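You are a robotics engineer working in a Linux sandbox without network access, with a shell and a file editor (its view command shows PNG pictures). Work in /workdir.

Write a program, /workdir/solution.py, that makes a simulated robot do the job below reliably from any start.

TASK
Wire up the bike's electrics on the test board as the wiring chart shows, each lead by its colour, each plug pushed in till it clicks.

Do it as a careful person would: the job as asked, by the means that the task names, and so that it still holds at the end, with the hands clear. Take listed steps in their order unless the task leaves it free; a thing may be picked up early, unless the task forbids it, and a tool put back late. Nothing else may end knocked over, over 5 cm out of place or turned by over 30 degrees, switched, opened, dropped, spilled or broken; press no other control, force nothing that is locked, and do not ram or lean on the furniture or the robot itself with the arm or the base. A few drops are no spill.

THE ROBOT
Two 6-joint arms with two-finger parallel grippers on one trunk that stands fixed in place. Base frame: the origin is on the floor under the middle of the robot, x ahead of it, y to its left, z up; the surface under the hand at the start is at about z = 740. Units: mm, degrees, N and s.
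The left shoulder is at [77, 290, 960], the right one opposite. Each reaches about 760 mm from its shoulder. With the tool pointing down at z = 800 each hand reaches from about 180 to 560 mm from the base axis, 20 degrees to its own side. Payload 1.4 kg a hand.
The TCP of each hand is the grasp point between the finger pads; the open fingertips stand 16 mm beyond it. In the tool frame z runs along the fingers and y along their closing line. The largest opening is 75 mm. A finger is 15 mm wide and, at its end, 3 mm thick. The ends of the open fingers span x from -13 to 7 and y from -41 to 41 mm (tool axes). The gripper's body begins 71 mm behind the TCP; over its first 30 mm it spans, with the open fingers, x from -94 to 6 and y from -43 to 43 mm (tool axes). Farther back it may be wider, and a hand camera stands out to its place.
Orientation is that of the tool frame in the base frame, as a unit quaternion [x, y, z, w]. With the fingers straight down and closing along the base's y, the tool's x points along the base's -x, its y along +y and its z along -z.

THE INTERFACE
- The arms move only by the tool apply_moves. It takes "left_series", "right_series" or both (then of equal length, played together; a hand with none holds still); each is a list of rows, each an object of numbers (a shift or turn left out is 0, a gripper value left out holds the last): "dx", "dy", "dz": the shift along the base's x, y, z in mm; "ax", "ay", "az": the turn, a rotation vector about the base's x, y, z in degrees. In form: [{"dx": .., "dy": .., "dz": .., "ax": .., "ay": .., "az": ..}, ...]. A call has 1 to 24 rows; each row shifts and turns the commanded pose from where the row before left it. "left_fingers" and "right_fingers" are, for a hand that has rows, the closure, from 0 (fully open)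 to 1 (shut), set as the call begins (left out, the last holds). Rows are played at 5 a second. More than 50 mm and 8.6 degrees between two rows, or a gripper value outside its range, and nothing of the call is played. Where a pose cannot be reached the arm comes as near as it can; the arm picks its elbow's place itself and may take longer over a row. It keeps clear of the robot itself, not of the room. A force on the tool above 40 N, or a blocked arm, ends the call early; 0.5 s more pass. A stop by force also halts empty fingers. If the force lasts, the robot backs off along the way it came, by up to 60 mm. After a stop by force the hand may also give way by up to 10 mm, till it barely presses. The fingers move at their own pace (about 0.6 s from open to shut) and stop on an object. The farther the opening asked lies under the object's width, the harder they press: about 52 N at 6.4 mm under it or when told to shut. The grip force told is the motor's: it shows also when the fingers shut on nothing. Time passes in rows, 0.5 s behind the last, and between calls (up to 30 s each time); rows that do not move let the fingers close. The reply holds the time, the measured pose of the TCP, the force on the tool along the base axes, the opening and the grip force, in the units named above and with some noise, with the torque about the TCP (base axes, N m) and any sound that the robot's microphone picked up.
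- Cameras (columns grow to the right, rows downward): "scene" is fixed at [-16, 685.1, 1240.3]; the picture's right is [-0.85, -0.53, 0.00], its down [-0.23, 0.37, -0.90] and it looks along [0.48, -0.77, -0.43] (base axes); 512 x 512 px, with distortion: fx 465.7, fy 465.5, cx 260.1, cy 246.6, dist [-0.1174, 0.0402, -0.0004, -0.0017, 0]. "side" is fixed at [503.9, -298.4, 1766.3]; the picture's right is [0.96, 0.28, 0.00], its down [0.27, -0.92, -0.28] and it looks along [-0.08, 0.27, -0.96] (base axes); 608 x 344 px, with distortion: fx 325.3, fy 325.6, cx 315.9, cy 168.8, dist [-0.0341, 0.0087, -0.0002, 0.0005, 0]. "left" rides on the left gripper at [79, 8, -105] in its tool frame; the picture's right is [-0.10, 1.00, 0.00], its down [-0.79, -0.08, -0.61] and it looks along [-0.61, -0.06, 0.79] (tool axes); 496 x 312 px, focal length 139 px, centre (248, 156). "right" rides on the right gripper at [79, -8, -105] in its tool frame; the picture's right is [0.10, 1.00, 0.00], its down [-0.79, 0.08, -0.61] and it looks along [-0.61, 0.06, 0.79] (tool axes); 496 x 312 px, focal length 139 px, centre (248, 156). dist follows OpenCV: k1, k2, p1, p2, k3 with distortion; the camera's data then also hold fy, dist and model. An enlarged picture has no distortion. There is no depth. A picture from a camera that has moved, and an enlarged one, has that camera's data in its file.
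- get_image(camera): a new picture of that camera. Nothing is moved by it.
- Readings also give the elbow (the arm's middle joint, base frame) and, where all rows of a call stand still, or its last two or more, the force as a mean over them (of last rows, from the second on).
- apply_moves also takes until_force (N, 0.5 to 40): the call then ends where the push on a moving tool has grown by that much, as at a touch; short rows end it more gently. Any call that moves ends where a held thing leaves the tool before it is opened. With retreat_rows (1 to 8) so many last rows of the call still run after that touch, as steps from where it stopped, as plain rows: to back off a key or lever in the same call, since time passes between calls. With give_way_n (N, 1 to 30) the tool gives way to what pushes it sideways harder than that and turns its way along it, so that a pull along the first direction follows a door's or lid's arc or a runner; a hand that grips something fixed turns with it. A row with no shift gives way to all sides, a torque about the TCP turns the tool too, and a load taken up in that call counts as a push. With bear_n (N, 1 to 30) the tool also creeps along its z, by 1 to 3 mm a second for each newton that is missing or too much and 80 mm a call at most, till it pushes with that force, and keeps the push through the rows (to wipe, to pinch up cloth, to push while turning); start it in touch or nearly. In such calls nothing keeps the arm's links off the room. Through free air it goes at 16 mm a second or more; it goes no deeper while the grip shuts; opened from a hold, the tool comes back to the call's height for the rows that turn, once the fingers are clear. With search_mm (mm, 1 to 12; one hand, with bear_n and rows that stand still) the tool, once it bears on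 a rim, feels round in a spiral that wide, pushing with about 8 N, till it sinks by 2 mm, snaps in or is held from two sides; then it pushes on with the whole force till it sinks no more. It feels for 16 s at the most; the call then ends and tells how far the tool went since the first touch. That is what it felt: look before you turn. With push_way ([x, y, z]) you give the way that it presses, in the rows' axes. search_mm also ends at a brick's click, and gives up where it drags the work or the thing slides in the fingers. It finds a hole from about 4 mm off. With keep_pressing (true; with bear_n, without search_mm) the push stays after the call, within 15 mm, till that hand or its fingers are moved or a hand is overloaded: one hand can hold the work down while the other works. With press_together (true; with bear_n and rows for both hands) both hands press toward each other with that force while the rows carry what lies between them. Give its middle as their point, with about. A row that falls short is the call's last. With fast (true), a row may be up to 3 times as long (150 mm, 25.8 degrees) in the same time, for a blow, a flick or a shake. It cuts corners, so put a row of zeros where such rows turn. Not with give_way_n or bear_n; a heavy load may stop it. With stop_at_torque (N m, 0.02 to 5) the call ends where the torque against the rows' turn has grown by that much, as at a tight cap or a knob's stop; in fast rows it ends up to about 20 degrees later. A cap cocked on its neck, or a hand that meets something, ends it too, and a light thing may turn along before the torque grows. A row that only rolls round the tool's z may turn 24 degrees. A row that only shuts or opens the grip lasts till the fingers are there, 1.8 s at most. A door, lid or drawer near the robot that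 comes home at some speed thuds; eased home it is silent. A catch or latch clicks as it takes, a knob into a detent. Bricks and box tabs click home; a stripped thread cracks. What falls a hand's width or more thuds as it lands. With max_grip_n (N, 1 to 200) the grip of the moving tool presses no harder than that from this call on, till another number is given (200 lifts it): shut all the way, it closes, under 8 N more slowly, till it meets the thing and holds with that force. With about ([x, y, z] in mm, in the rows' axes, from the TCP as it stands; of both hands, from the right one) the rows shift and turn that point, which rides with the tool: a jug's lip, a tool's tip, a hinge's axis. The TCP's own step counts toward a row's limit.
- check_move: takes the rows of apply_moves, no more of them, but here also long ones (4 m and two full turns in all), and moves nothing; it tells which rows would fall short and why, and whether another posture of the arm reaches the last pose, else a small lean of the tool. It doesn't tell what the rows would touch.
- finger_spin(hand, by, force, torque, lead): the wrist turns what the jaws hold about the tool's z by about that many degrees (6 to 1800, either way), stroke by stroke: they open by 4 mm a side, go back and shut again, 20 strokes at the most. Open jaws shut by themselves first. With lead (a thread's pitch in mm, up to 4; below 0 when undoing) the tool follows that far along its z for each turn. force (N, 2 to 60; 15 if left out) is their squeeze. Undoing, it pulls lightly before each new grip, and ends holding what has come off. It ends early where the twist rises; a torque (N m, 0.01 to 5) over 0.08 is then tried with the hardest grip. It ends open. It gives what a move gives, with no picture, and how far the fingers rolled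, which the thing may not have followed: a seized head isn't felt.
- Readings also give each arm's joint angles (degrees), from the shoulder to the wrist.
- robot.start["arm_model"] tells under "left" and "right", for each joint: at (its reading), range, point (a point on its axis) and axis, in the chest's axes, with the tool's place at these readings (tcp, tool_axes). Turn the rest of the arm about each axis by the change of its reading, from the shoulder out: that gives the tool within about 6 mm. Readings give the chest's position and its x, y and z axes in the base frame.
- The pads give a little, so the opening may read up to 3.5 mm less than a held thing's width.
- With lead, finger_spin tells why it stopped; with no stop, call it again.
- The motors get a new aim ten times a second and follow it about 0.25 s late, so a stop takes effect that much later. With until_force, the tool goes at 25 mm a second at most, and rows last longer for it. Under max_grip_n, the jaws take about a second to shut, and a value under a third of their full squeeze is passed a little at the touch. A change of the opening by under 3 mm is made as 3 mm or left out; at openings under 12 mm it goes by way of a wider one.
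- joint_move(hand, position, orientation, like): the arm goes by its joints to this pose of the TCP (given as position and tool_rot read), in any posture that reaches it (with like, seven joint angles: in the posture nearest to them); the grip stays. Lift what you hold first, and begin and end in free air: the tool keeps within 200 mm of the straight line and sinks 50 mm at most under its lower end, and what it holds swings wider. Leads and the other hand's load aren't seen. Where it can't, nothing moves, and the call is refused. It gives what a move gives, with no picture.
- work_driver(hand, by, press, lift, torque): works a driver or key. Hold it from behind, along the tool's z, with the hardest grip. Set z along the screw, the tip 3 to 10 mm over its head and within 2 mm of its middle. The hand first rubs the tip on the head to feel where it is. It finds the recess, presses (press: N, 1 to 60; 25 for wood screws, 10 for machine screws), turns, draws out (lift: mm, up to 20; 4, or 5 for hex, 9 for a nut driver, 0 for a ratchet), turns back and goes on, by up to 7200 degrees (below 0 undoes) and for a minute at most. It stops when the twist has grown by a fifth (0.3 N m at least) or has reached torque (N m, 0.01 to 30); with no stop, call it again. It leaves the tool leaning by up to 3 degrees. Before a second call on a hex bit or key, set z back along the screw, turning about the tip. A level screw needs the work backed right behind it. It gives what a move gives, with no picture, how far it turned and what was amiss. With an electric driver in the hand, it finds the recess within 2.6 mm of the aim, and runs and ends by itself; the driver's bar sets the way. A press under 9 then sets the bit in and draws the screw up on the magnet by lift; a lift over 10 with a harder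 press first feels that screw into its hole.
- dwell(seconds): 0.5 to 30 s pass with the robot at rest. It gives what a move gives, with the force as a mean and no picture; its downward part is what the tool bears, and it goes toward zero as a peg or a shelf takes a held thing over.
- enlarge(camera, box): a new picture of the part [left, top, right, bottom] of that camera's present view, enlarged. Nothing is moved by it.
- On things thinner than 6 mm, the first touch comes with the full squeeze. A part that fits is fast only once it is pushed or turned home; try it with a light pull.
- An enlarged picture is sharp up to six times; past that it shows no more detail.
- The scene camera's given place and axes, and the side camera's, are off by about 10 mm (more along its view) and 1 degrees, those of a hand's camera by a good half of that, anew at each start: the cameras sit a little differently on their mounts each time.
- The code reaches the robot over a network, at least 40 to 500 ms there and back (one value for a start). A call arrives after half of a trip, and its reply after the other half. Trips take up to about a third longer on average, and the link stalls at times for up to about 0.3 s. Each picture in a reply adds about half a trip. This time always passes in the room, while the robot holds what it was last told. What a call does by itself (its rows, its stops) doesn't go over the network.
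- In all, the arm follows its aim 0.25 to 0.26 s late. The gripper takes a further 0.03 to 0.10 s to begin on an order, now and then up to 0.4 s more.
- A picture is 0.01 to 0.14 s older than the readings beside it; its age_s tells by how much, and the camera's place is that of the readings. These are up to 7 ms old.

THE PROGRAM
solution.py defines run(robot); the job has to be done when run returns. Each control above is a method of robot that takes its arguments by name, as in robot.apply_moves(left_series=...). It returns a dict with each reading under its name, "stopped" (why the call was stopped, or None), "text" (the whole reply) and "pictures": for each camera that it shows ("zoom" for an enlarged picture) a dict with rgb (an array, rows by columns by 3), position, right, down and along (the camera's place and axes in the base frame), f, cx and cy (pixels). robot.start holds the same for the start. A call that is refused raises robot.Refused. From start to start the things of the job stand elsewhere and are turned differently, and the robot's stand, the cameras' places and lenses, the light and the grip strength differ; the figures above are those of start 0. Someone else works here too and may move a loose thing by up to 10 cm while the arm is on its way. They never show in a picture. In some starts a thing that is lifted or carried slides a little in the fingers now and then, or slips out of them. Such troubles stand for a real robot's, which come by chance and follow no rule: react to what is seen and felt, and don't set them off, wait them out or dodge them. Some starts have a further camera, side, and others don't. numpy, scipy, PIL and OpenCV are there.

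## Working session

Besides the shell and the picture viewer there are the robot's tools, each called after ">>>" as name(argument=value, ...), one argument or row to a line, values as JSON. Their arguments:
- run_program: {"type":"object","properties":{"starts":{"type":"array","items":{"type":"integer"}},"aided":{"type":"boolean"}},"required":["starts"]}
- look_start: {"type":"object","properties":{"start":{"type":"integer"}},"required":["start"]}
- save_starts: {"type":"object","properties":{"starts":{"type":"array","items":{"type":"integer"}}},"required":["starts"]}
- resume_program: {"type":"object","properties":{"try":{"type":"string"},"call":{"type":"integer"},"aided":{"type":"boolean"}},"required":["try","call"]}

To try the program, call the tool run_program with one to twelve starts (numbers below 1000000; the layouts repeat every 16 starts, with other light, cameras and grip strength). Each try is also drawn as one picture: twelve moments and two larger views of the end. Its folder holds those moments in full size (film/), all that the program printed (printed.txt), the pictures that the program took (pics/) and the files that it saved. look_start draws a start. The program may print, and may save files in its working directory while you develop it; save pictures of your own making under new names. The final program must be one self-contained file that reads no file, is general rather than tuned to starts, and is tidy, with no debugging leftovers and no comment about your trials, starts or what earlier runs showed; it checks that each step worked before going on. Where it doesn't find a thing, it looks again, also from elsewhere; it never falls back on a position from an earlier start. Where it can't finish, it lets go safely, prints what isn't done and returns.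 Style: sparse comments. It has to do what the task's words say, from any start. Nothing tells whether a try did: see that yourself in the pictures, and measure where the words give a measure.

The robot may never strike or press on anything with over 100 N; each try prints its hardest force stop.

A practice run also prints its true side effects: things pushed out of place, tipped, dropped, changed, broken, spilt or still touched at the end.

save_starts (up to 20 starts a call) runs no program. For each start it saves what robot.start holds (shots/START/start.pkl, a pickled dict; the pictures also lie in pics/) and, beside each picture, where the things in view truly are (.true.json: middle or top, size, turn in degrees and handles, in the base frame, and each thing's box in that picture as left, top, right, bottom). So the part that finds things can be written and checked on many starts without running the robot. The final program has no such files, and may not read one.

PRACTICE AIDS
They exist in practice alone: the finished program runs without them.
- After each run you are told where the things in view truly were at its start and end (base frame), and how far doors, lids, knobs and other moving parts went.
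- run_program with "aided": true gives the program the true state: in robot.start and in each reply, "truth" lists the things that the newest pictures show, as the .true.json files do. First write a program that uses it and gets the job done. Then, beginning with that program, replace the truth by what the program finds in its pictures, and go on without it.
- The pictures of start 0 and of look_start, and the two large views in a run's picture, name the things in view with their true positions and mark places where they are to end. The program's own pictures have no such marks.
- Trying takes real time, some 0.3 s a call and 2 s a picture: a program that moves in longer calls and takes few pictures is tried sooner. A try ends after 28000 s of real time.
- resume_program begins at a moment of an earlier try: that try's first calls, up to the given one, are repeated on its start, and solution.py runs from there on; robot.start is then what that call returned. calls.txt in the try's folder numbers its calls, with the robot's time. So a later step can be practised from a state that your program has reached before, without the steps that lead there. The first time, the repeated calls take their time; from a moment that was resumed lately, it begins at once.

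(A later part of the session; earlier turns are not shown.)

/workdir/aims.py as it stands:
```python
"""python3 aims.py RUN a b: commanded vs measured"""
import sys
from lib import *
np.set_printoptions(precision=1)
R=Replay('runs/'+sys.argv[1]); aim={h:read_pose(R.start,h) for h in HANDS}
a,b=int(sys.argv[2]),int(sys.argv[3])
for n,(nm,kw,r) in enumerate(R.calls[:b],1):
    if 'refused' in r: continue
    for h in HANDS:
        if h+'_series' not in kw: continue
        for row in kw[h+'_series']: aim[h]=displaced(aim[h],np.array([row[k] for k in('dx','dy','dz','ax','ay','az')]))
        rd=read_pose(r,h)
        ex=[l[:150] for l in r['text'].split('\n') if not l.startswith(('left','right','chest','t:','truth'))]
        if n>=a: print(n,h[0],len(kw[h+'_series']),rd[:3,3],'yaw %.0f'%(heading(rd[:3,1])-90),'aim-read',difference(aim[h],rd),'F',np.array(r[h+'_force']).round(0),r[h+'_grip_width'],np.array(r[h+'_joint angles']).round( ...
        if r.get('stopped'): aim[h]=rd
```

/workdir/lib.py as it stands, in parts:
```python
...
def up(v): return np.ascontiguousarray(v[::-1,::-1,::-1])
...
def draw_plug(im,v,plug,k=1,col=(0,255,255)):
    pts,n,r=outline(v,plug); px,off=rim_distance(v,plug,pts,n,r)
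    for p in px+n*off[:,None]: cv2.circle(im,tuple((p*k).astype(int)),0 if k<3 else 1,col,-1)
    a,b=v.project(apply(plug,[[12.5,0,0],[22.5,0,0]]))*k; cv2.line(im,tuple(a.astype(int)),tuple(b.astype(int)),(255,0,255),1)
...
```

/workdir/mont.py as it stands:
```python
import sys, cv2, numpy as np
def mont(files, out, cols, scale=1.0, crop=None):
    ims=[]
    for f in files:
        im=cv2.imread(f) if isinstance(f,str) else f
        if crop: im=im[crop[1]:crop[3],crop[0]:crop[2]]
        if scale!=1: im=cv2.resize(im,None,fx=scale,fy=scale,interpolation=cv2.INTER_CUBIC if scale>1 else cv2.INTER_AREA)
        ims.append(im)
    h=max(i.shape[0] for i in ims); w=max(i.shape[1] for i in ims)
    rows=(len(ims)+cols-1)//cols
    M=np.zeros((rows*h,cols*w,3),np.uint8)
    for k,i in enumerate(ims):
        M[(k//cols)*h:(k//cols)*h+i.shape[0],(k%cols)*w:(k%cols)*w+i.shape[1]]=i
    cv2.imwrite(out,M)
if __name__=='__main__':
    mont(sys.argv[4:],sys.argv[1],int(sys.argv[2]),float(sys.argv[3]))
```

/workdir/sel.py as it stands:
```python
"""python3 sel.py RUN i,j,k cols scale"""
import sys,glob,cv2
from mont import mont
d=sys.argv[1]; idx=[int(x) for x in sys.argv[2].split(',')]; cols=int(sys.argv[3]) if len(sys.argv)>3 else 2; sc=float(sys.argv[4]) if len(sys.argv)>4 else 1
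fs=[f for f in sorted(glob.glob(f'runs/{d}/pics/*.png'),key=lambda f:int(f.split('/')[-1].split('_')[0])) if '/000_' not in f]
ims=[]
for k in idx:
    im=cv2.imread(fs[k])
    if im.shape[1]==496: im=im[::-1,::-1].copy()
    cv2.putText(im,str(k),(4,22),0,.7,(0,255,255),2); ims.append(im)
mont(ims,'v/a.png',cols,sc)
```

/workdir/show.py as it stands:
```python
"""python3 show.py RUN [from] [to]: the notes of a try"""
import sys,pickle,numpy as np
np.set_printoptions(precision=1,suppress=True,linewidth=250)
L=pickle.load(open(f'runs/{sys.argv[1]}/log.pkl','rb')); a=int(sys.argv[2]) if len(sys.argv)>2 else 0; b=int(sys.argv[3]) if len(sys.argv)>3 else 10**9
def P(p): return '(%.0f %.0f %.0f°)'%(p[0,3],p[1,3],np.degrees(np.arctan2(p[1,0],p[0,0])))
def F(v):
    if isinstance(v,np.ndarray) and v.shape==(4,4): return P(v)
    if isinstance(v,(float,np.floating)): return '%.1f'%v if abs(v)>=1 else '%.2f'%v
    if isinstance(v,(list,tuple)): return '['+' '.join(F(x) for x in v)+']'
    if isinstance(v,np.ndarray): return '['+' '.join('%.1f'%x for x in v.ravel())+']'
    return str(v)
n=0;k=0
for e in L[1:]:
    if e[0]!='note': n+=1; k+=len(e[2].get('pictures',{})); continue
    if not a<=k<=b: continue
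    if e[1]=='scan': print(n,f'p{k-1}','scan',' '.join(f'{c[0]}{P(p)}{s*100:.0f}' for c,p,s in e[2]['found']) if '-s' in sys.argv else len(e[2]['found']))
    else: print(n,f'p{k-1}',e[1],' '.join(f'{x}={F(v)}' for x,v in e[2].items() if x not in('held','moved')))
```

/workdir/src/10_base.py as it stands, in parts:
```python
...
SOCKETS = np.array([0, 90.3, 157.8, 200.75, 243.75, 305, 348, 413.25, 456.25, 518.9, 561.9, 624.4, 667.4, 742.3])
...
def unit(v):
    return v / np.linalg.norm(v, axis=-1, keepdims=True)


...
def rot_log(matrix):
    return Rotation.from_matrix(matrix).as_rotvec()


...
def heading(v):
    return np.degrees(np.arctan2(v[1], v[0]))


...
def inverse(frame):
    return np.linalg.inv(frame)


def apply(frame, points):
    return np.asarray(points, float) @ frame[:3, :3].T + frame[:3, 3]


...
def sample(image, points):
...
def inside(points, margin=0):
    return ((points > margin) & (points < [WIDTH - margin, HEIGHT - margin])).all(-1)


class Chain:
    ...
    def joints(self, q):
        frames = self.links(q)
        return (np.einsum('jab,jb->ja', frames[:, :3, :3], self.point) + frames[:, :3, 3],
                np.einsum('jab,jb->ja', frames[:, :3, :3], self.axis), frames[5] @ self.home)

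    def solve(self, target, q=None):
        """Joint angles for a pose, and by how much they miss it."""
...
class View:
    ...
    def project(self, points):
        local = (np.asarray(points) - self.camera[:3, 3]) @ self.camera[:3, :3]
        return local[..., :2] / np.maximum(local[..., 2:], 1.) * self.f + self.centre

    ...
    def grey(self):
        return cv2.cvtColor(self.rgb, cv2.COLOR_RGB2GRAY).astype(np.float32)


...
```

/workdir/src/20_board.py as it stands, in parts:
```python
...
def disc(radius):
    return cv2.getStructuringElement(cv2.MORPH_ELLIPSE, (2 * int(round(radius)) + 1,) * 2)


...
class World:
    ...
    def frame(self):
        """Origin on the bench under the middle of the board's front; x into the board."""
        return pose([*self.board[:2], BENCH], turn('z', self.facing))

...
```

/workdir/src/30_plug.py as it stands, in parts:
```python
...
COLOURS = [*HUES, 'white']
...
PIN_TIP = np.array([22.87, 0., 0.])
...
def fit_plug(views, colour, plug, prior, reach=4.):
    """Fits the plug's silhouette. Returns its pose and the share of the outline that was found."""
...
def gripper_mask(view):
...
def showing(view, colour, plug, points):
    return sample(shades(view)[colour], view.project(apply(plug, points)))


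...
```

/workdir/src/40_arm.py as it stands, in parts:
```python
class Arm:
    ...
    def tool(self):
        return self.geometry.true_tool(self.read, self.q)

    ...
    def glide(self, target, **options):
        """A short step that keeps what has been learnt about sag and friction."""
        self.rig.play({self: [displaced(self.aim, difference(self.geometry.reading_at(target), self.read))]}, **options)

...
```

View /workdir/v/a.png

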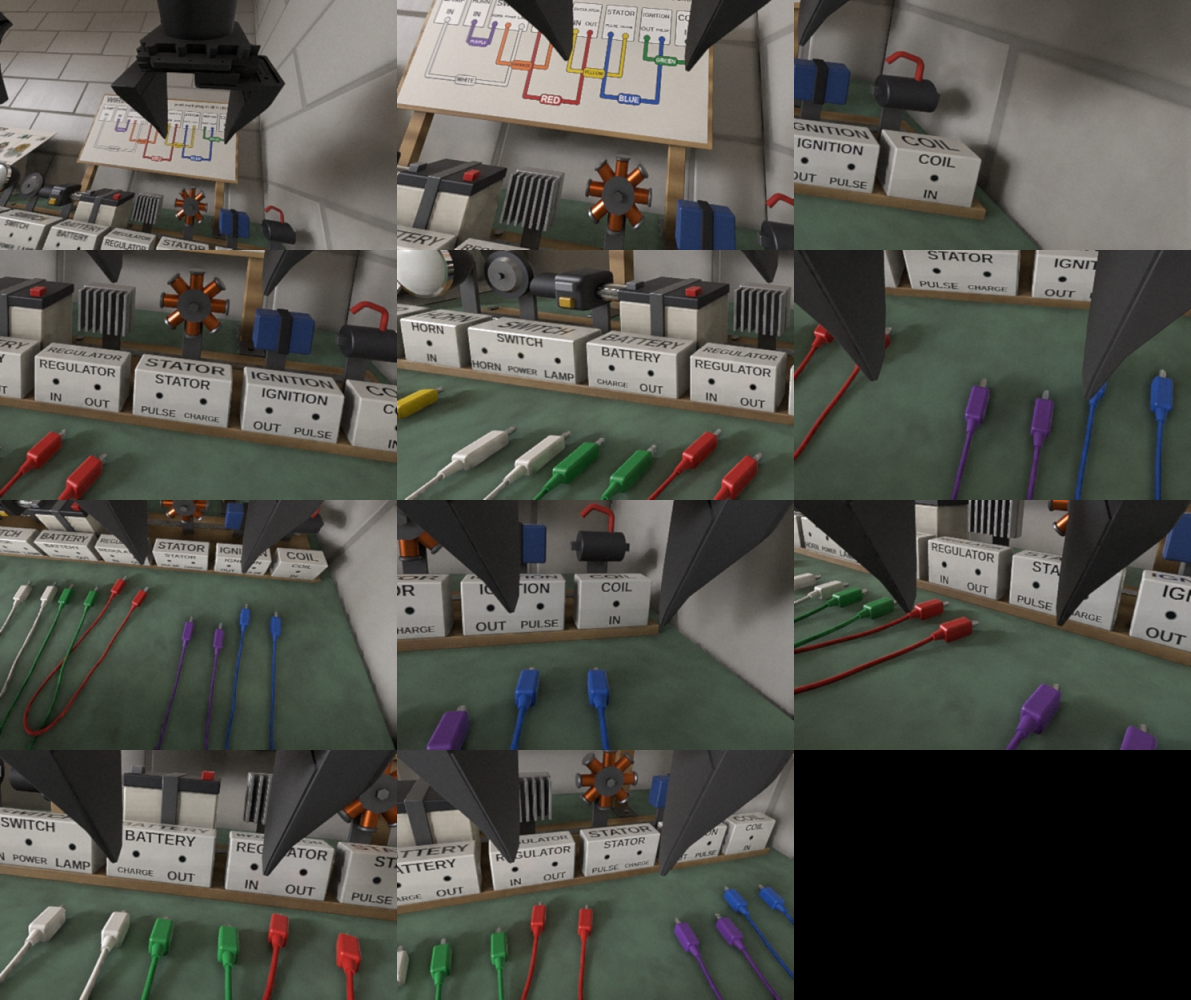

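```bash
cd /workdir && cat > t33.py <<'E'
from lib import *
for s in (0,1,2,4,5,8,10,11):
    W,V=pickle.load(open(f'surv/w{s}.pkl','rb'))
    F=W.frame(); R=[v for v in V if v.h=='right']
    X,Z=np.meshgrid(np.arange(-250,250,2.),np.arange(10,450,2.))
    best=[]
    for d in range(50,260,6):
        P=apply(F,np.stack([X,np.full_like(X,-SOCKETS[-1]/2-d),Z],-1))
        ims=[]
        for v in R:
            px=v.project(P); g=sample(v.grey(),px); m=inside(px,3)&(((P-v.camera[:3,3])@v.camera[:3,2])>20)&(g>60)&~(sample(gripper_mask(v),px)>0)
            m=cv2.erode(m.astype(np.uint8),disc(8))>0
            g=np.log(g+5); hp=cv2.GaussianBlur(g,(0,0),1.5)-cv2.GaussianBlur(g,(0,0),5)
            ims.append((np.clip(hp,-.08,.08),m,v))
        a=b=0
        for (p,m,v),(q,n,w) in itertools.combinations(ims,2):
            k=m&n
            if k.sum()>500 and np.linalg.norm(v.camera[:3,3]-w.camera[:3,3])>50: a+=(p*q)[k].sum(); b+=np.sqrt((p*p)[k].sum()*(q*q)[k].sum())
        best.append((a/(b+1e-9),d))
    print(s,W.board.round(0),[(round(c,2),d) for c,d in sorted(best)[::-1][:3]])
E
python3 t33.py; python3 aims.py 016_start2 1 900 -q | grep -i -E "stop|force" | cut -c1-300 | head -12
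```

```text
0 [476. -47.  -0.] [(np.float32(0.45), 140), (np.float32(0.44), 146), (np.float32(0.42), 134)]
1 [545. -94.  -0.] [(np.float32(0.81), 86), (np.float32(0.8), 92), (np.float32(0.76), 98)]
2 [491.  -3.  -1.] [(np.float32(0.84), 86), (np.float32(0.83), 92), (np.float32(0.76), 80)]
4 [ 482. -136.    1.] [(np.float32(0.92), 80), (np.float32(0.89), 86), (np.float32(0.88), 74)]
5 [534.   9.   1.] [(np.float32(0.75), 86), (np.float32(0.73), 80), (np.float32(0.65), 92)]
8 [483.   0.  -0.] [(np.float32(0.79), 86), (np.float32(0.77), 92), (np.float32(0.76), 80)]
10 [486.   3.  -0.] [(np.float32(0.78), 86), (np.float32(0.74), 80), (np.float32(0.73), 92)]
11 [ 531. -150.   -0.] [(np.float32(0.87), 74), (np.float32(0.85), 80), (np.float32(0.79), 86)]
384 r 8 [ 368.4 -380.2 1034.4] yaw 12 aim-read [-91.1  29.3 -33.3  -7.3   1.3 -10.9] F [2. 4. 1.] 74.8 [-17.  11.   0.  79.  80.  78. -27.] the right forearm leant on something, up to 41 N hardest press of base, trunk or arm so far: 33 N stops so far: 1 stopped in row 6 (right hand): the arm was blo
385 r 9 [ 369.5 -242.6  994.4] yaw 6 aim-read [  5.  149.1 -41.1  -2.4   5.3  -4.6] F [-1.  0. -0.] 74.8 [ 9. 12.  0. 88. 73. 88.  4.] the right forearm leant on something, up to 5 N hardest press of base, trunk or arm so far: 33 N stops so far: 1
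387 r 4 [ 364.3 -238.8  989.8] yaw 6 aim-read [-71.7 205.3 -76.8  -1.7   5.3  -4.3] F [4. 0. 3.] 74.8 [10. 11.  0. 90. 72. 88.  4.] hardest press of base, trunk or arm so far: 33 N stops so far: 1
389 r 6 [ 364.4 -239.3  989.6] yaw 6 aim-read [ 52.9  86.1 -86.   -2.6   5.1  -4.6] F [-0. -1.  1.] 74.8 [10. 11.  0. 90. 72. 88.  4.] hardest press of base, trunk or arm so far: 33 N stops so far: 1
391 r 8 [ 262.1 -385.4 1058.3] yaw 7 aim-read [ 15.2  34.5 -57.2  -2.3   1.6  -5.6] F [0. 1. 0.] 74.8 [-23. -11.   0.  95.  84.  83. -29.] the right forearm leant on something, up to 35 N hardest press of base, trunk or arm so far: 33 N stops so far: 2 stopped in row 7 (right hand): the arm was bloc
392 r 12 [ 307.5 -229.4 1015.4] yaw 4 aim-read [ 63.5 228.1 -61.6  -0.7   6.6  -2.9] F [-3. -1. -2.] 74.8 [15. -2.  0. 97. 76. 91. 10.] hardest press of base, trunk or arm so far: 33 N stops so far: 2
394 r 4 [ 307.4 -228.9 1015.4] yaw 4 aim-read [ -18.9  287.4 -101.4   -0.4    6.8   -2.7] F [-2. -1. -1.] 74.8 [15. -2.  0. 97. 76. 91. 10.] hardest press of base, trunk or arm so far: 33 N stops so far: 2
396 r 6 [ 431.  -346.6 1007. ] yaw 4 aim-read [ -16.9  285.8 -103.     0.2    7.3   -2.9] F [ 3. -1.  1.] 74.8 [ -7.  25.   0.  67.  79.  89. -10.] hardest press of base, trunk or arm so far: 33 N stops so far: 2
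398 r 21 [ 448.6 -338.8  961.6] yaw -249 aim-read [  12.8  247.6 -154.5   -8.9   -8.3   31.7] F [-6. 12.  5.] 25.2 [  -4.   26.    0.   75.   82.   80. -116.] hardest press of base, trunk or arm so far: 33 N stops so far: 2
400 r 19 [ 408.1 -366.1 1045.8] yaw 12 aim-read [-33.7 277.3 -92.4  -0.4   7.  -10.6] F [ 5. -2.  2.] 75.0 [-10.  22.   0.  61.  87.  87. -21.] hardest press of base, trunk or arm so far: 33 N stops so far: 2
402 r 4 [ 324.4 -310.6 1009.6] yaw 11 aim-read [-32.  281.8 -96.5  -0.3   7.   -9.9] F [ 3. -0.  2.] 75.0 [ -2.   0.   0.  97.  74.  88. -13.] hardest press of base, trunk or arm so far: 33 N stops so far: 2
404 r 6 [ 431.8 -383.6 1008.7] yaw 10 aim-read [ -14.7  235.1 -105.1   -7.1    3.9   -8.8] F [-12.  14.  -2.] 73.5 [-14.  33.   0.  55.  89.  81. -23.] hardest press of base, trunk or arm so far: 33 N stops so far: 2Traceback (most recent call last):
  File "/workdir/aims.py", line 14, in <module>
    if n>=a: print(n,h[0],len(kw[h+'_series']),rd[:3,3],'yaw %.0f'%(heading(rd[:3,1])-90),'aim-read',difference(aim[h],rd),'F',np.array(r[h+'_force']).round(0),r[h+'_grip_width'],np.array(r[h+'_joint angles']).round(0) if '-q' in sys.argv else '',' '.join(ex))
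             ~~~~~^^^^^^^^^^^^^^^^^^^^^^^^^^^^^^^^^^^^^^^^^^^^^^^^^^^^^^^^^^^^^^^^^^^^^^^^^^^^^^^^^^^^^^^^^^^^^^^^^^^^^^^^^^^^^^^^^^^^^^^^^^^^^^^^^^^^^^^^^^^^^^^^^^^^^^^^^^^^^^^^^^^^^^^^^^^^^^^^^^^^^^^^^^^^^^^^^^^^^^^^^^^^^^^^^^^^^^^^^^^^^^^^^^^^^^^^^^^^^^^^^^
BrokenPipeError: [Errno 32] Broken pipe
```

```bash
cd /workdir
for r in 1 2 4 6; do python3 show.py 016_start$r 0 999 | grep -B4 -E "did not close|text=$" | grep -E "touch|shut|trouble" | sed -e 's/grasp=\[35.0 False//' -e 's/colour=//' | cut -c1-150 | awk -v r=$r '{print r, $0}'; done | head -70
```

```text
1 330 p61 touch white toe=3.9 pitch=-1.8 rise=-2.8 share=0.29 off=[4.0 3.6 3.8] plug=(435 16 -11°)  -8.0 0.00 25.0]
1 335 p62 touch white toe=0.87 pitch=-9.7 rise=-0.72 share=0.33 off=[1.4 1.5 0.9] plug=(435 16 -11°)  -8.0 0.00 25.0]
1 336 p62 shut opening=1.8
1 338 p62 trouble white text=the fingers did not close on the white plug alone
1 350 p65 touch white toe=11.2 pitch=0.60 rise=-10.9 share=0.00 off=[2.7 3.4 5.6] plug=(431 47 7°)  -8.0 5.5 22.0]
1 351 p65 shut opening=0.00
1 353 p65 trouble white text=the fingers did not close on the white plug alone
1 527 p100 touch purple toe=9.4 pitch=0.36 rise=-9.2 share=0.00 off=[0.1 -0.9 3.9] plug=(388 -281 -22°)  -8.0 5.5 22.0]
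1 528 p100 shut opening=0.00
1 530 p100 trouble purple text=the fingers did not close on the purple plug alone
2 244 p54 touch white toe=11.6 pitch=-0.85 rise=-8.8 share=0.97 off=[4.6 1.7 6.1] plug=(425 359 54°)  -8.0 5.5 22.0]
2 249 p55 touch white toe=11.1 pitch=-1.1 rise=-8.7 share=1.0 off=[5.0 2.0 5.5] plug=(424 357 54°)  -8.0 5.5 22.0]
2 254 p56 touch white toe=10.9 pitch=-0.74 rise=-10.0 share=1.0 off=[1.6 5.1 5.4] plug=(421 358 53°)  -8.0 5.5 22.0]
2 255 p56 shut opening=0.00
2 257 p56 trouble white text=the fingers did not close on the white plug alone
6 229 p58 touch orange toe=12.5 pitch=-5.3 rise=-11.9 share=0.08 off=[2.9 2.6 6.9] plug=(483 285 18°)  -8.0 5.5 22.0]
6 234 p59 touch orange toe=11.5 pitch=0.59 rise=-11.7 share=0.00 off=[2.9 1.5 6.0] plug=(483 285 18°)  -8.0 5.5 22.0]
6 239 p60 touch orange toe=11.0 pitch=0.43 rise=-11.3 share=0.00 off=[2.4 1.4 5.4] plug=(483 285 18°)  -8.0 5.5 22.0]
6 240 p60 shut opening=0.00
6 242 p60 trouble orange text=the fingers did not close on the orange plug alone
6 252 p63 touch orange toe=11.6 pitch=1.7 rise=-11.8 share=1.0 off=[9.3 4.7 11.4] plug=(484 276 15°)  -8.0 0.00 25.0]
6 257 p64 touch orange toe=9.0 pitch=0.53 rise=-11.1 share=1.0 off=[11.5 4.9 8.9] plug=(482 277 15°)  -8.0 0.00 25.0]
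6 262 p65 touch orange toe=6.5 pitch=-0.32 rise=-10.6 share=1.0 off=[12.4 5.1 6.3] plug=(479 277 15°)  -8.0 0.00 25.0]
6 263 p65 shut opening=0.00
6 265 p65 trouble orange text=the fingers did not close on the orange plug alone
6 524 p111 touch blue toe=12.2 pitch=0.21 rise=-12.2 share=0.84 off=[2.8 0.6 12.1] plug=(508 -313 39°)  -8.0 0.00 25.0]
6 529 p112 touch blue toe=11.0 pitch=-0.93 rise=-12.3 share=0.81 off=[7.7 0.4 10.8] plug=(509 -316 37°)  -8.0 0.00 25.0]
6 534 p113 touch blue toe=5.8 pitch=-5.1 rise=-9.6 share=0.59 off=[18.7 0.0 5.6] plug=(503 -324 36°)  -8.0 0.00 25.0]
6 535 p113 shut opening=0.00
6 537 p113 trouble blue text=the fingers did not close on the blue plug alone
```

```bash
cd /workdir && python3 sel.py 016_start6 57,58,60,62,63,65,110,111,113 3 .8; python3 aims.py 016_start6 243 264 | cut -c1-230
```

```text
243 l 10 [439.5 435.4 953.3] yaw -2 aim-read [  -5.1 -134.    -0.1   -0.3    0.4   -0.6] F [-10.  -3.  -3.] 74.9  stops so far: 1, the hardest at 40 N
245 l 8 [479.7 394.3 810.5] yaw 12 aim-read [  -6.9 -133.2   -4.8   -0.5    0.7   -0.1] F [1. 1. 1.] 24.8  stops so far: 1, the hardest at 40 N
247 l 3 [479.2 394.7 781.3] yaw 13 aim-read [  -4.4 -132.1   -2.4   -0.2   -0.    -0. ] F [-0. -0.  1.] 24.8  stops so far: 1, the hardest at 40 N
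248 l 5 [477.5 262.9 777.1] yaw 13 aim-read [  -7.  -132.4   -0.6   -0.1    0.3   -0.3] F [2. 0. 3.] 24.8  stops so far: 1, the hardest at 40 N
249 l 2 [473.5 262.8 775.8] yaw 13 aim-read [  -5.7 -132.6    2.4   -0.2    0.1   -0.6] F [ 4. -0. -2.] 24.8  stops so far: 1, the hardest at 40 N
250 l 2 [473.  263.5 777.6] yaw 13 aim-read [  -3.9 -133.5    3.7   -0.3   -0.4   -0.8] F [-0.  0. -1.] 24.8  stops so far: 1, the hardest at 40 N
251 l 8 [482.8 260.6 772.5] yaw 12 aim-read [ -11.7 -131.5  -13.7   -0.1    1.9   -0.6] F [-3.  1.  7.] 24.8  stops so far: 1, the hardest at 40 N
253 l 3 [482.8 262.  772. ] yaw 12 aim-read [ -21.7 -130.5  -18.8    0.3    4.4   -0.6] F [-2.  0.  7.] 24.8  stops so far: 1, the hardest at 40 N
254 l 2 [482.8 261.3 771.8] yaw 13 aim-read [ -31.8 -128.9  -23.7    0.5    6.6   -0.8] F [-2.  0.  7.] 24.8  stops so far: 1, the hardest at 40 N
255 l 2 [482.1 260.5 771.5] yaw 12 aim-read [ -41.2 -126.5  -28.2    0.8    8.7   -0.8] F [-1.  0.  9.] 24.8  stops so far: 1, the hardest at 40 N
256 l 7 [482.4 262.  770. ] yaw 13 aim-read [ -50.8 -125.6  -43.2    1.1   10.8   -0.9] F [-5.  1. 16.] 24.8  stops so far: 1, the hardest at 40 N
258 l 3 [482.2 262.4 769.7] yaw 13 aim-read [ -62.8 -124.   -46.     1.5   13.2   -1.2] F [-2.  0. 16.] 24.8  stops so far: 1, the hardest at 40 N
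259 l 2 [481.  262.4 769. ] yaw 13 aim-read [ -73.7 -122.3  -48.1    2.    15.3   -1.3] F [-0. -1. 14.] 24.8  stops so far: 1, the hardest at 40 N
260 l 2 [480.4 262.2 768.8] yaw 12 aim-read [ -83.9 -120.5  -50.     2.3   17.2   -1.3] F [ 2. -1. 13.] 25.2  stops so far: 1, the hardest at 40 N
261 l 7 [480.3 262.4 767.4] yaw 12 aim-read [ -94.  -118.9  -62.4    2.7   19.8   -1.3] F [-3.  1. 21.] 24.8  stops so far: 1, the hardest at 40 N
263 l 4 [480.3 265.3 767.9] yaw 13 aim-read [ -94.  -121.8  -62.9    1.5   19.5   -1.3] F [-2. -1. 21.] 0.0  stops so far: 1, the hardest at 40 N
264 l 4 [478.3 273.4 768. ] yaw 13 aim-read [ -92.  -129.9  -63.    -0.1   19.5   -1.8] F [-4.  2. 23.] 24.8  stops so far: 1, the hardest at 40 N
```

View /workdir/v/a.png

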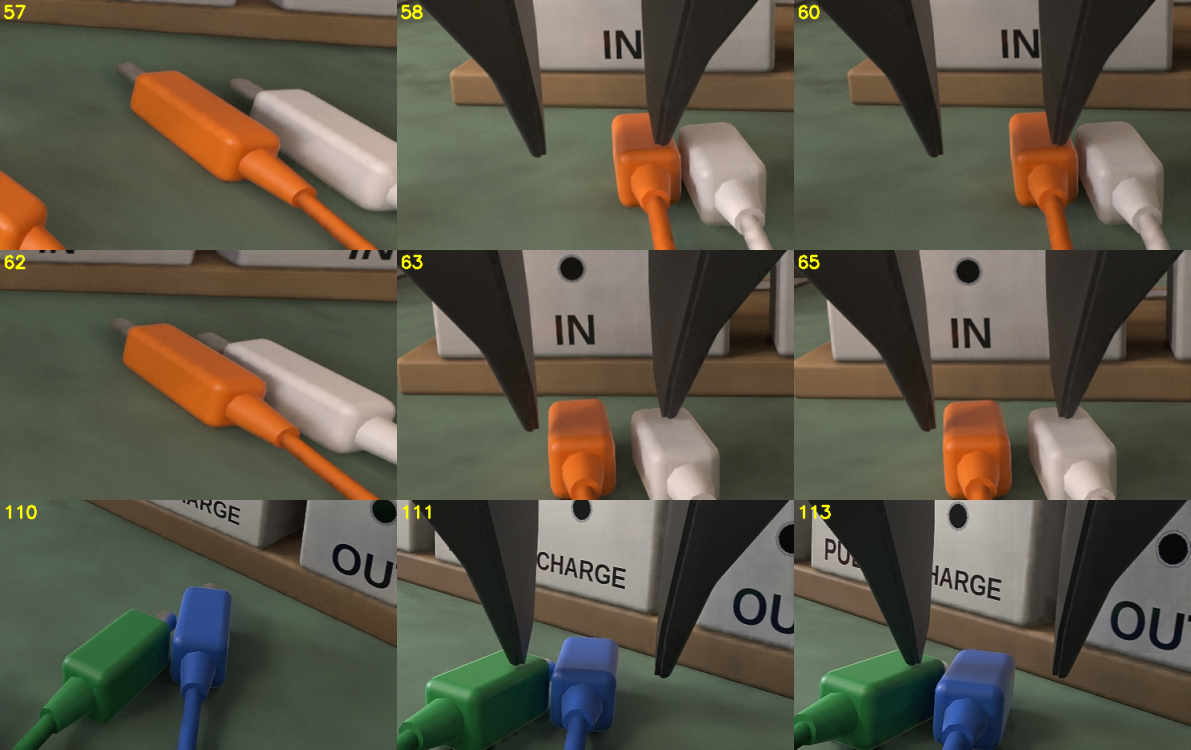

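```bash
cd /workdir && cat > t34.py <<'E'
from lib import *
import lib,sys
sys.modules['__main__'].View=View
G=pickle.load(open('surv/g16.pkl','rb'))
ims=[]
col=None
for d in G:
    if d['kind']=='touch': col=d['colour']
    if d['kind']=='sight':
        v=d['view']; held=d['held']; exp=v.tool@held
        def prior(p):
            r=inverse(exp)@p; a=np.degrees(rot_log(r[:3,:3]))
            ray=unit(exp[:3,3]-v.camera[:3,3])
            return np.r_[(p[:3,3]-exp[:3,3])@ray/.3,r[1,3]/1.,a[0]/.5,a[1]/3,a[2]/.5]
        p,s=fit_plug([v],col,exp,prior,4.)
        r=inverse(exp)@p
        print(d['run'][-1],d['pic'],col,'%.2f'%s,r[:3,3].round(1),np.degrees(rot_log(r[:3,:3])).round(1)[1],'tip',(apply(r,PIN_TIP)-PIN_TIP).round(1)[1:],end=' | ' if len(ims)%2==0 else '\n')
        im=v.rgb.copy(); draw_plug(im,v,exp); ims.append(up(im)[60:260,130:370])
mont(ims[:24],'v/a.png',6,1)
E
python3 t34.py
```

```text
1 24 blue 0.70 [0.1 0.2 0.3] -0.4 tip [0.2 0.5] | 1 28 blue 0.65 [ 0.3 -0.   0.7] -0.8 tip [0.2 1. ]
1 32 red 0.74 [-0.1  0.2 -0.4] -1.1 tip [0.3 0.1] | 1 36 red 0.57 [0.7 0.3 1.9] -0.1 tip [0.4 2. ]
1 40 red 0.68 [0.1 0.1 0.2] -1.0 tip [0.2 0.6] | 1 45 green 0.77 [0.1 0.  0.1] -1.0 tip [0.2 0.4]
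1 50 green 0.32 [-0.2 -0.  -0.6] -0.7 tip [-0.  -0.4] | 1 54 orange 0.52 [0.2 0.9 0.1] 1.1 tip [ 0.9 -0.3]
1 58 orange 0.44 [ 0.1  0.9 -0.1] 1.0 tip [ 0.8 -0.5] | 1 84 yellow 0.61 [0.6 0.2 1.6] -0.9 tip [0.2 2. ]
1 88 yellow 0.67 [0.4 0.2 1.2] -0.1 tip [0.3 1.2] | 2 24 blue 0.46 [-0.3  1.1 -0.4] -3.5 tip [1.2 1. ]
2 31 green 0.50 [-0.2  0.7 -0.3] -2.1 tip [0.7 0.5] | 2 39 white 0.26 [ 0.5 -0.2  1.6] -0.4 tip [-0.2  1.8]
2 43 white 0.21 [ 0.6 -0.2  1.8] 2.8 tip [-0.2  0.7] | 2 51 white 0.14 [ 0.3 -0.1  1.4] -0.5 tip [-0.1  1.6]
2 60 white 0.23 [ 0.2 -0.2  0.8] 0.2 tip [-0.2  0.7] | 2 71 red 0.53 [-0.1  0.1 -0.4] -3.3 tip [0.1 0.9]
2 75 red 0.55 [0.1 0.4 0.1] -0.2 tip [0.3 0.2] | 2 100 yellow 0.55 [-0.1 -0.2 -0.4] -0.6 tip [-0.3 -0.1]
2 108 yellow 0.58 [-0.1  0.  -0.4] 1.8 tip [ 0.  -1.1] | 2 117 yellow 0.37 [-0.2  1.4 -0.3] 1.0 tip [ 1.5 -0.6]
2 144 orange 0.58 [ 0.1  0.  -0.1] -0.7 tip [-0.1  0.2] | 4 24 blue 0.68 [0.1 0.7 0.5] 0.7 tip [0.8 0.2]
4 28 blue 0.69 [0.  0.9 0.2] -0.3 tip [1.  0.4] | 4 36 blue 0.65 [0.1 0.8 0.4] 0.5 tip [0.9 0.2]
4 43 blue 0.67 [0.1 0.7 0.4] 2.4 tip [ 0.9 -0.5] | 4 51 white 0.41 [0.7 0.8 2.2] -1.4 tip [0.8 2.7]
4 57 white 0.37 [-0.1  0.1 -0.4] -0.2 tip [ 0.1 -0.3] | 4 69 white 0.27 [-0.1  0.  -0.6] -0.0 tip [ 0.  -0.6]
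4 73 red 0.68 [0.2 0.8 0.8] 0.6 tip [0.9 0.6] | 4 83 green 0.62 [0.3 0.7 1. ] -0.7 tip [0.8 1.3]
4 94 orange 0.90 [-0.2  0.2 -0.7] -0.8 tip [ 0.2 -0.4] | 4 104 orange 0.50 [0.1 0.7 0.5] 1.4 tip [ 0.8 -0.1]
6 43 orange 0.55 [ 0.3 -0.4  0.8] 0.0 tip [-0.4  0.8] | 6 49 white 0.29 [ 0.1 -0.3  0.3] 1.3 tip [-0.3 -0.2]
6 73 white 0.25 [ 0.4 -0.3  1.2] -0.6 tip [-0.3  1.5] | 6 77 red 0.70 [-0.1  0.6 -0.4] -0.2 tip [ 0.8 -0.3]
6 84 blue 0.65 [0.  0.6 0.1] -1.2 tip [0.7 0.5] | 6 108 blue 0.67 [0.3 0.8 1. ] -0.5 tip [0.9 1.2]
6 121 blue 0.69 [0.  0.9 0.3] 1.4 tip [ 1.  -0.3] | 6 128 green 0.50 [ 0.  -0.1 -0.1] -0.2 tip [ 0.  -0.1]
6 151 red 0.70 [0.1 0.6 0.3] -0.0 tip [0.7 0.3] | 6 160 red 0.66 [-0.6  0.7 -2.1] 1.5 tip [ 0.8 -2.7]
6 185 blue 0.71 [-0.3  0.4 -1. ] 0.2 tip [ 0.6 -1.1] | 
```

View /workdir/v/a.png

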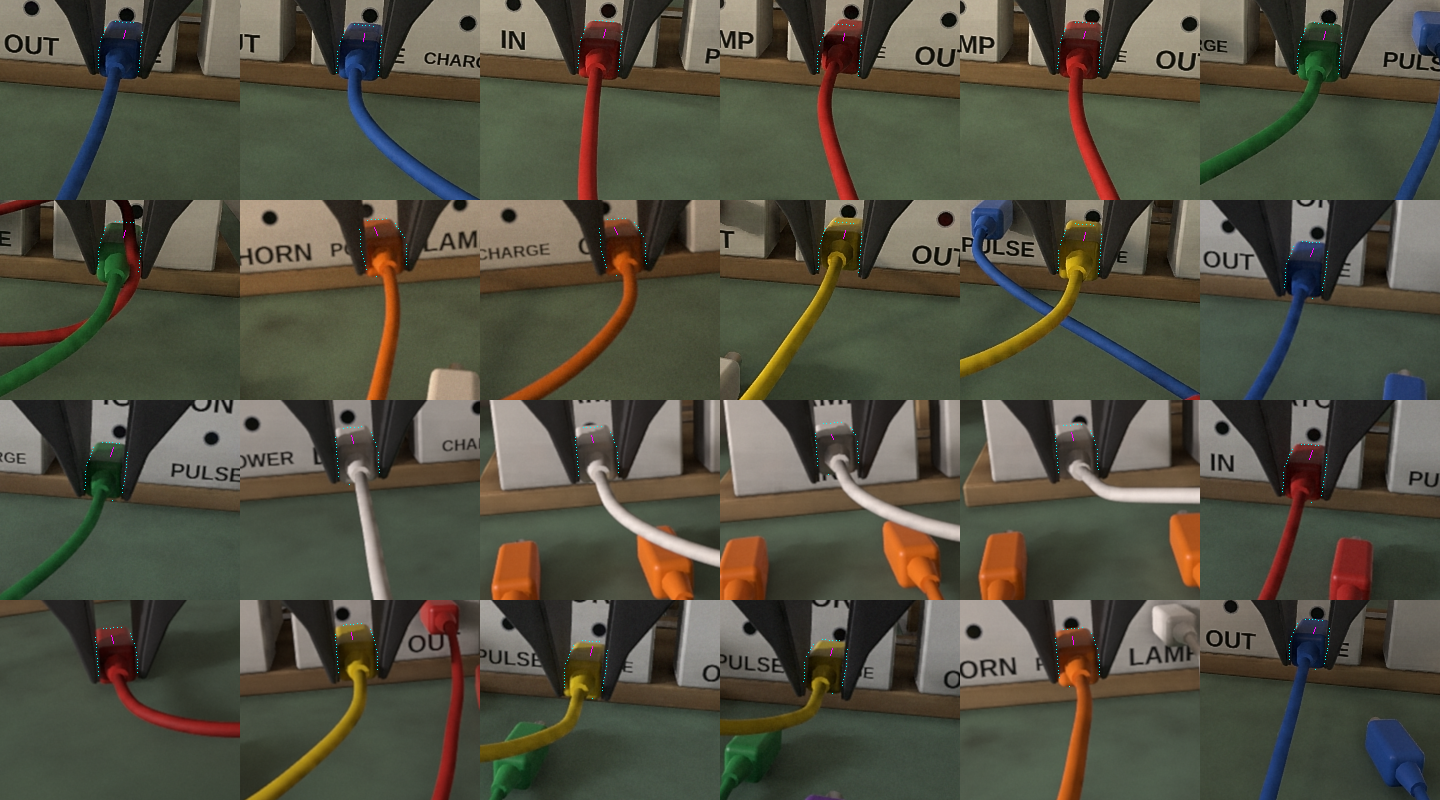

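```bash
cd /workdir
cat > t32.py <<'E'
from lib import *
W,V=pickle.load(open('surv/w1.pkl','rb'))
ch=W.geometries[0].chain
def ok(t):
    q,m=ch.solve(t); return m<1 and min((q-ch.range[:,0]).min(),(ch.range[:,1]-q).min())>.1
def rng(x,z,tilt,nat=0):
    ys=[y for y in range(-300,620,20) if ok(tool([x,y,z],nat*heading([x-77,y-290]),tilt))]
    if not ys: return '-'
    gaps=[(a,b) for a,b in zip(ys,ys[1:]) if b-a>20]
    return f'{ys[0]}..{ys[-1]}'+''.join(f' !{a}:{b}' for a,b in gaps)
for z,t,n in((900,0,0),(900,10,0),(930,5,0),(930,10,0),(780,10,0),(900,47,1),(1050,65,1),(1150,77,1),(1240,88,1),(1240,80,1)):
    print(z,t,n,[f'{x}: '+rng(x,z,t,n) for x in(300,350,400,450,500)])
c=W.geometries[1].chain
for q in ([-17,11,79,80,78,-27],[-23,-11,95,84,83,-29],[-14,33,55,89,81,-23]):
    p,a,t=c.joints(np.radians(q)); print(p[2:].round(0).tolist(),t[:3,3].round(0))
for x,y,z,t in((400,-200,1240,88),(400,-100,1240,88),(350,-200,1240,88),(450,-200,1240,88),(400,-290,1240,88),(400,-400,1240,88),(350,-200,1050,65),(300,-290,950,53),(340,-290,750,35)):
    q,m=c.solve(tool([x,y,z],heading([x-77,y+290]),t)); p,a,_=c.joints(q); print((x,y,z),np.degrees(q).round(0),p[2:5].round(0).tolist())
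E
python3 t32.py
```

```text
900 0 0 ['300: -80..600', '350: -40..600', '400: 20..580', '450: 100..500', '500: 260..340']
900 10 0 ['300: -120..600', '350: -100..600', '400: -60..600', '450: 0..600', '500: 80..520']
930 5 0 ['300: -80..600', '350: -40..600', '400: 0..580', '450: 80..520', '500: 200..400']
930 10 0 ['300: -100..600', '350: -60..600', '400: -20..600', '450: 40..560', '500: 120..480']
780 10 0 ['300: -160..600', '350: -140..600', '400: -100..600', '450: -60..600', '500: 0..600']
900 47 1 ['300: -300..600', '350: -280..600', '400: -260..600', '450: -220..600', '500: -180..600']
1050 65 1 ['300: -300..600', '350: -300..600', '400: -280..600', '450: -240..600', '500: -220..600']
1150 77 1 ['300: -300..600', '350: -300..600', '400: -280..600', '450: -240..600', '500: -200..600']
1240 88 1 ['300: -300..600', '350: -280..600', '400: -260..600', '450: -220..600', '500: -180..600']
1240 80 1 ['300: -260..600', '350: -240..600', '400: -200..600', '450: -160..600', '500: -120..600']
[[127.0, -321.0, 1219.0], [362.0, -392.0, 1279.0], [411.0, -407.0, 1213.0], [382.0, -391.0, 1172.0]] [ 369. -379. 1035.]
[[32.0, -288.0, 1219.0], [251.0, -381.0, 1305.0], [300.0, -402.0, 1240.0], [273.0, -386.0, 1198.0]] [ 262. -387. 1060.]
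[[219.0, -340.0, 1182.0], [455.0, -398.0, 1250.0], [497.0, -409.0, 1178.0], [461.0, -394.0, 1141.0]] [ 430. -383. 1007.]
(400, -200, 1240) [ 17. -30. 110.  13.  92.   0.] [[-49.0, -334.0, 1188.0], [171.0, -266.0, 1292.0], [243.0, -244.0, 1329.0]]
(400, -100, 1240) [ 30. -22. 106.   9.  90.   0.] [[-9.0, -341.0, 1204.0], [194.0, -221.0, 1292.0], [259.0, -183.0, 1329.0]]
(350, -200, 1240) [ 20. -40. 113.  19.  92.   0.] [[-80.0, -351.0, 1163.0], [124.0, -277.0, 1292.0], [195.0, -251.0, 1329.0]]
(450, -200, 1240) [ 15. -21. 105.   8.  91.   0.] [[-11.0, -319.0, 1207.0], [218.0, -258.0, 1292.0], [291.0, -238.0, 1329.0]]
(400, -290, 1240) [  3. -33. 111.  14.  93.   0.] [[-65.0, -307.0, 1181.0], [162.0, -294.0, 1292.0], [237.0, -290.0, 1329.0]]
(400, -400, 1240) [-14. -30. 110.  13.  95.   0.] [[-50.0, -272.0, 1188.0], [173.0, -329.0, 1292.0], [246.0, -347.0, 1329.0]]
(350, -200, 1050) [ 20. -38. 137.  17.  91.   1.] [[-75.0, -348.0, 1167.0], [161.0, -264.0, 1191.0], [240.0, -236.0, 1196.0]]
(300, -290, 950) [  4. -48. 153.  22.  93.   3.] [[-117.0, -313.0, 1136.0], [135.0, -294.0, 1130.0], [217.0, -288.0, 1117.0]]
(340, -290, 750) [  3.  18. 158. -31.  91.   2.] [[160.0, -295.0, 1212.0], [238.0, -292.0, 972.0], [313.0, -288.0, 934.0]]
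```

```bash
cd /workdir && cat > t35.py <<'E'
from lib import *
G=pickle.load(open('surv/g16.pkl','rb'))
def grid(xs,ys,z): return np.array([[x,y,z] for x in xs for y in ys],float)
TOP=np.r_[grid(np.arange(-11,9,1.5),(-3.5,-1.2,1.2,3.5),6.4),grid(np.arange(-21,-14,1.5),(-1,1),3)]
SIDES=[grid(np.arange(-17,1,1.5),s*np.arange(9.5,17.5,1.5),-4.5) for s in(-1,1)]
rows=[]
for d in G:
    if d['kind']=='close' and d['data']['share']>.45:
        v=d['view']; p=d['data']['plug']; c=d['colour']
        own=showing(v,c,p,TOP).mean(); oth=max(showing(v,o,p,TOP).mean() for o in COLOURS if o!=c)
        sides=[]
        for S in SIDES:
            m=np.maximum(showing(v,'mat',p,S),0); sides.append(1-m.mean())
        im=v.rgb.copy()
        for S in SIDES:
            for q in v.project(apply(p,S)): cv2.circle(im,tuple(q.astype(int)),0,(0,255,255),-1)
        ctr=v.project(p[:3,3]).astype(int); im=np.pad(im,((100,100),(100,100),(0,0)))[ctr[1]+15:ctr[1]+185,ctr[0]+15:ctr[0]+185]
        im=up(im); cv2.putText(im,'%s%d o%.0f x%.0f s%.0f %.0f'%(d['run'][-1]+'/',d['pic'],own*100,oth*100,sides[0]*100,sides[1]*100),(2,12),0,.36,(255,255,255),1)
        rows.append((max(sides)+oth*2+(1-own),im))
rows.sort(key=lambda r:-r[0]); print(len(rows),np.round([r[0] for r in rows],2))
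mont([r[1] for r in rows[:40]],'v/a.png',8,1.1)
E
python3 t35.py
```

```text
103 [1.92 1.79 1.75 1.61 1.26 1.16 1.02 1.01 1.   0.96 0.95 0.93 0.93 0.92 0.91 0.9  0.86 0.85 0.82 0.81 0.74 0.73 0.7  0.69 0.65 0.65 0.65 0.62 0.59 0.57 0.53 0.51 0.5  0.48 0.47 0.46 0.43 0.42 0.39 0.38 0.38 0.37 0.37
 0.36 0.3  0.3  0.29 0.28 0.27 0.27 0.25 0.25 0.23 0.23 0.22 0.21 0.2  0.19 0.19 0.18 0.18 0.15 0.14 0.12 0.12 0.12 0.12 0.11 0.1  0.09 0.08 0.04 0.04 0.03 0.02 0.02 0.01 0.01 0.01 0.01 0.01 0.01 0.   0.   0.   0.
 0.   0.   0.   0.   0.   0.   0.   0.   0.   0.   0.   0.   0.   0.   0.   0.   0.  ]
```

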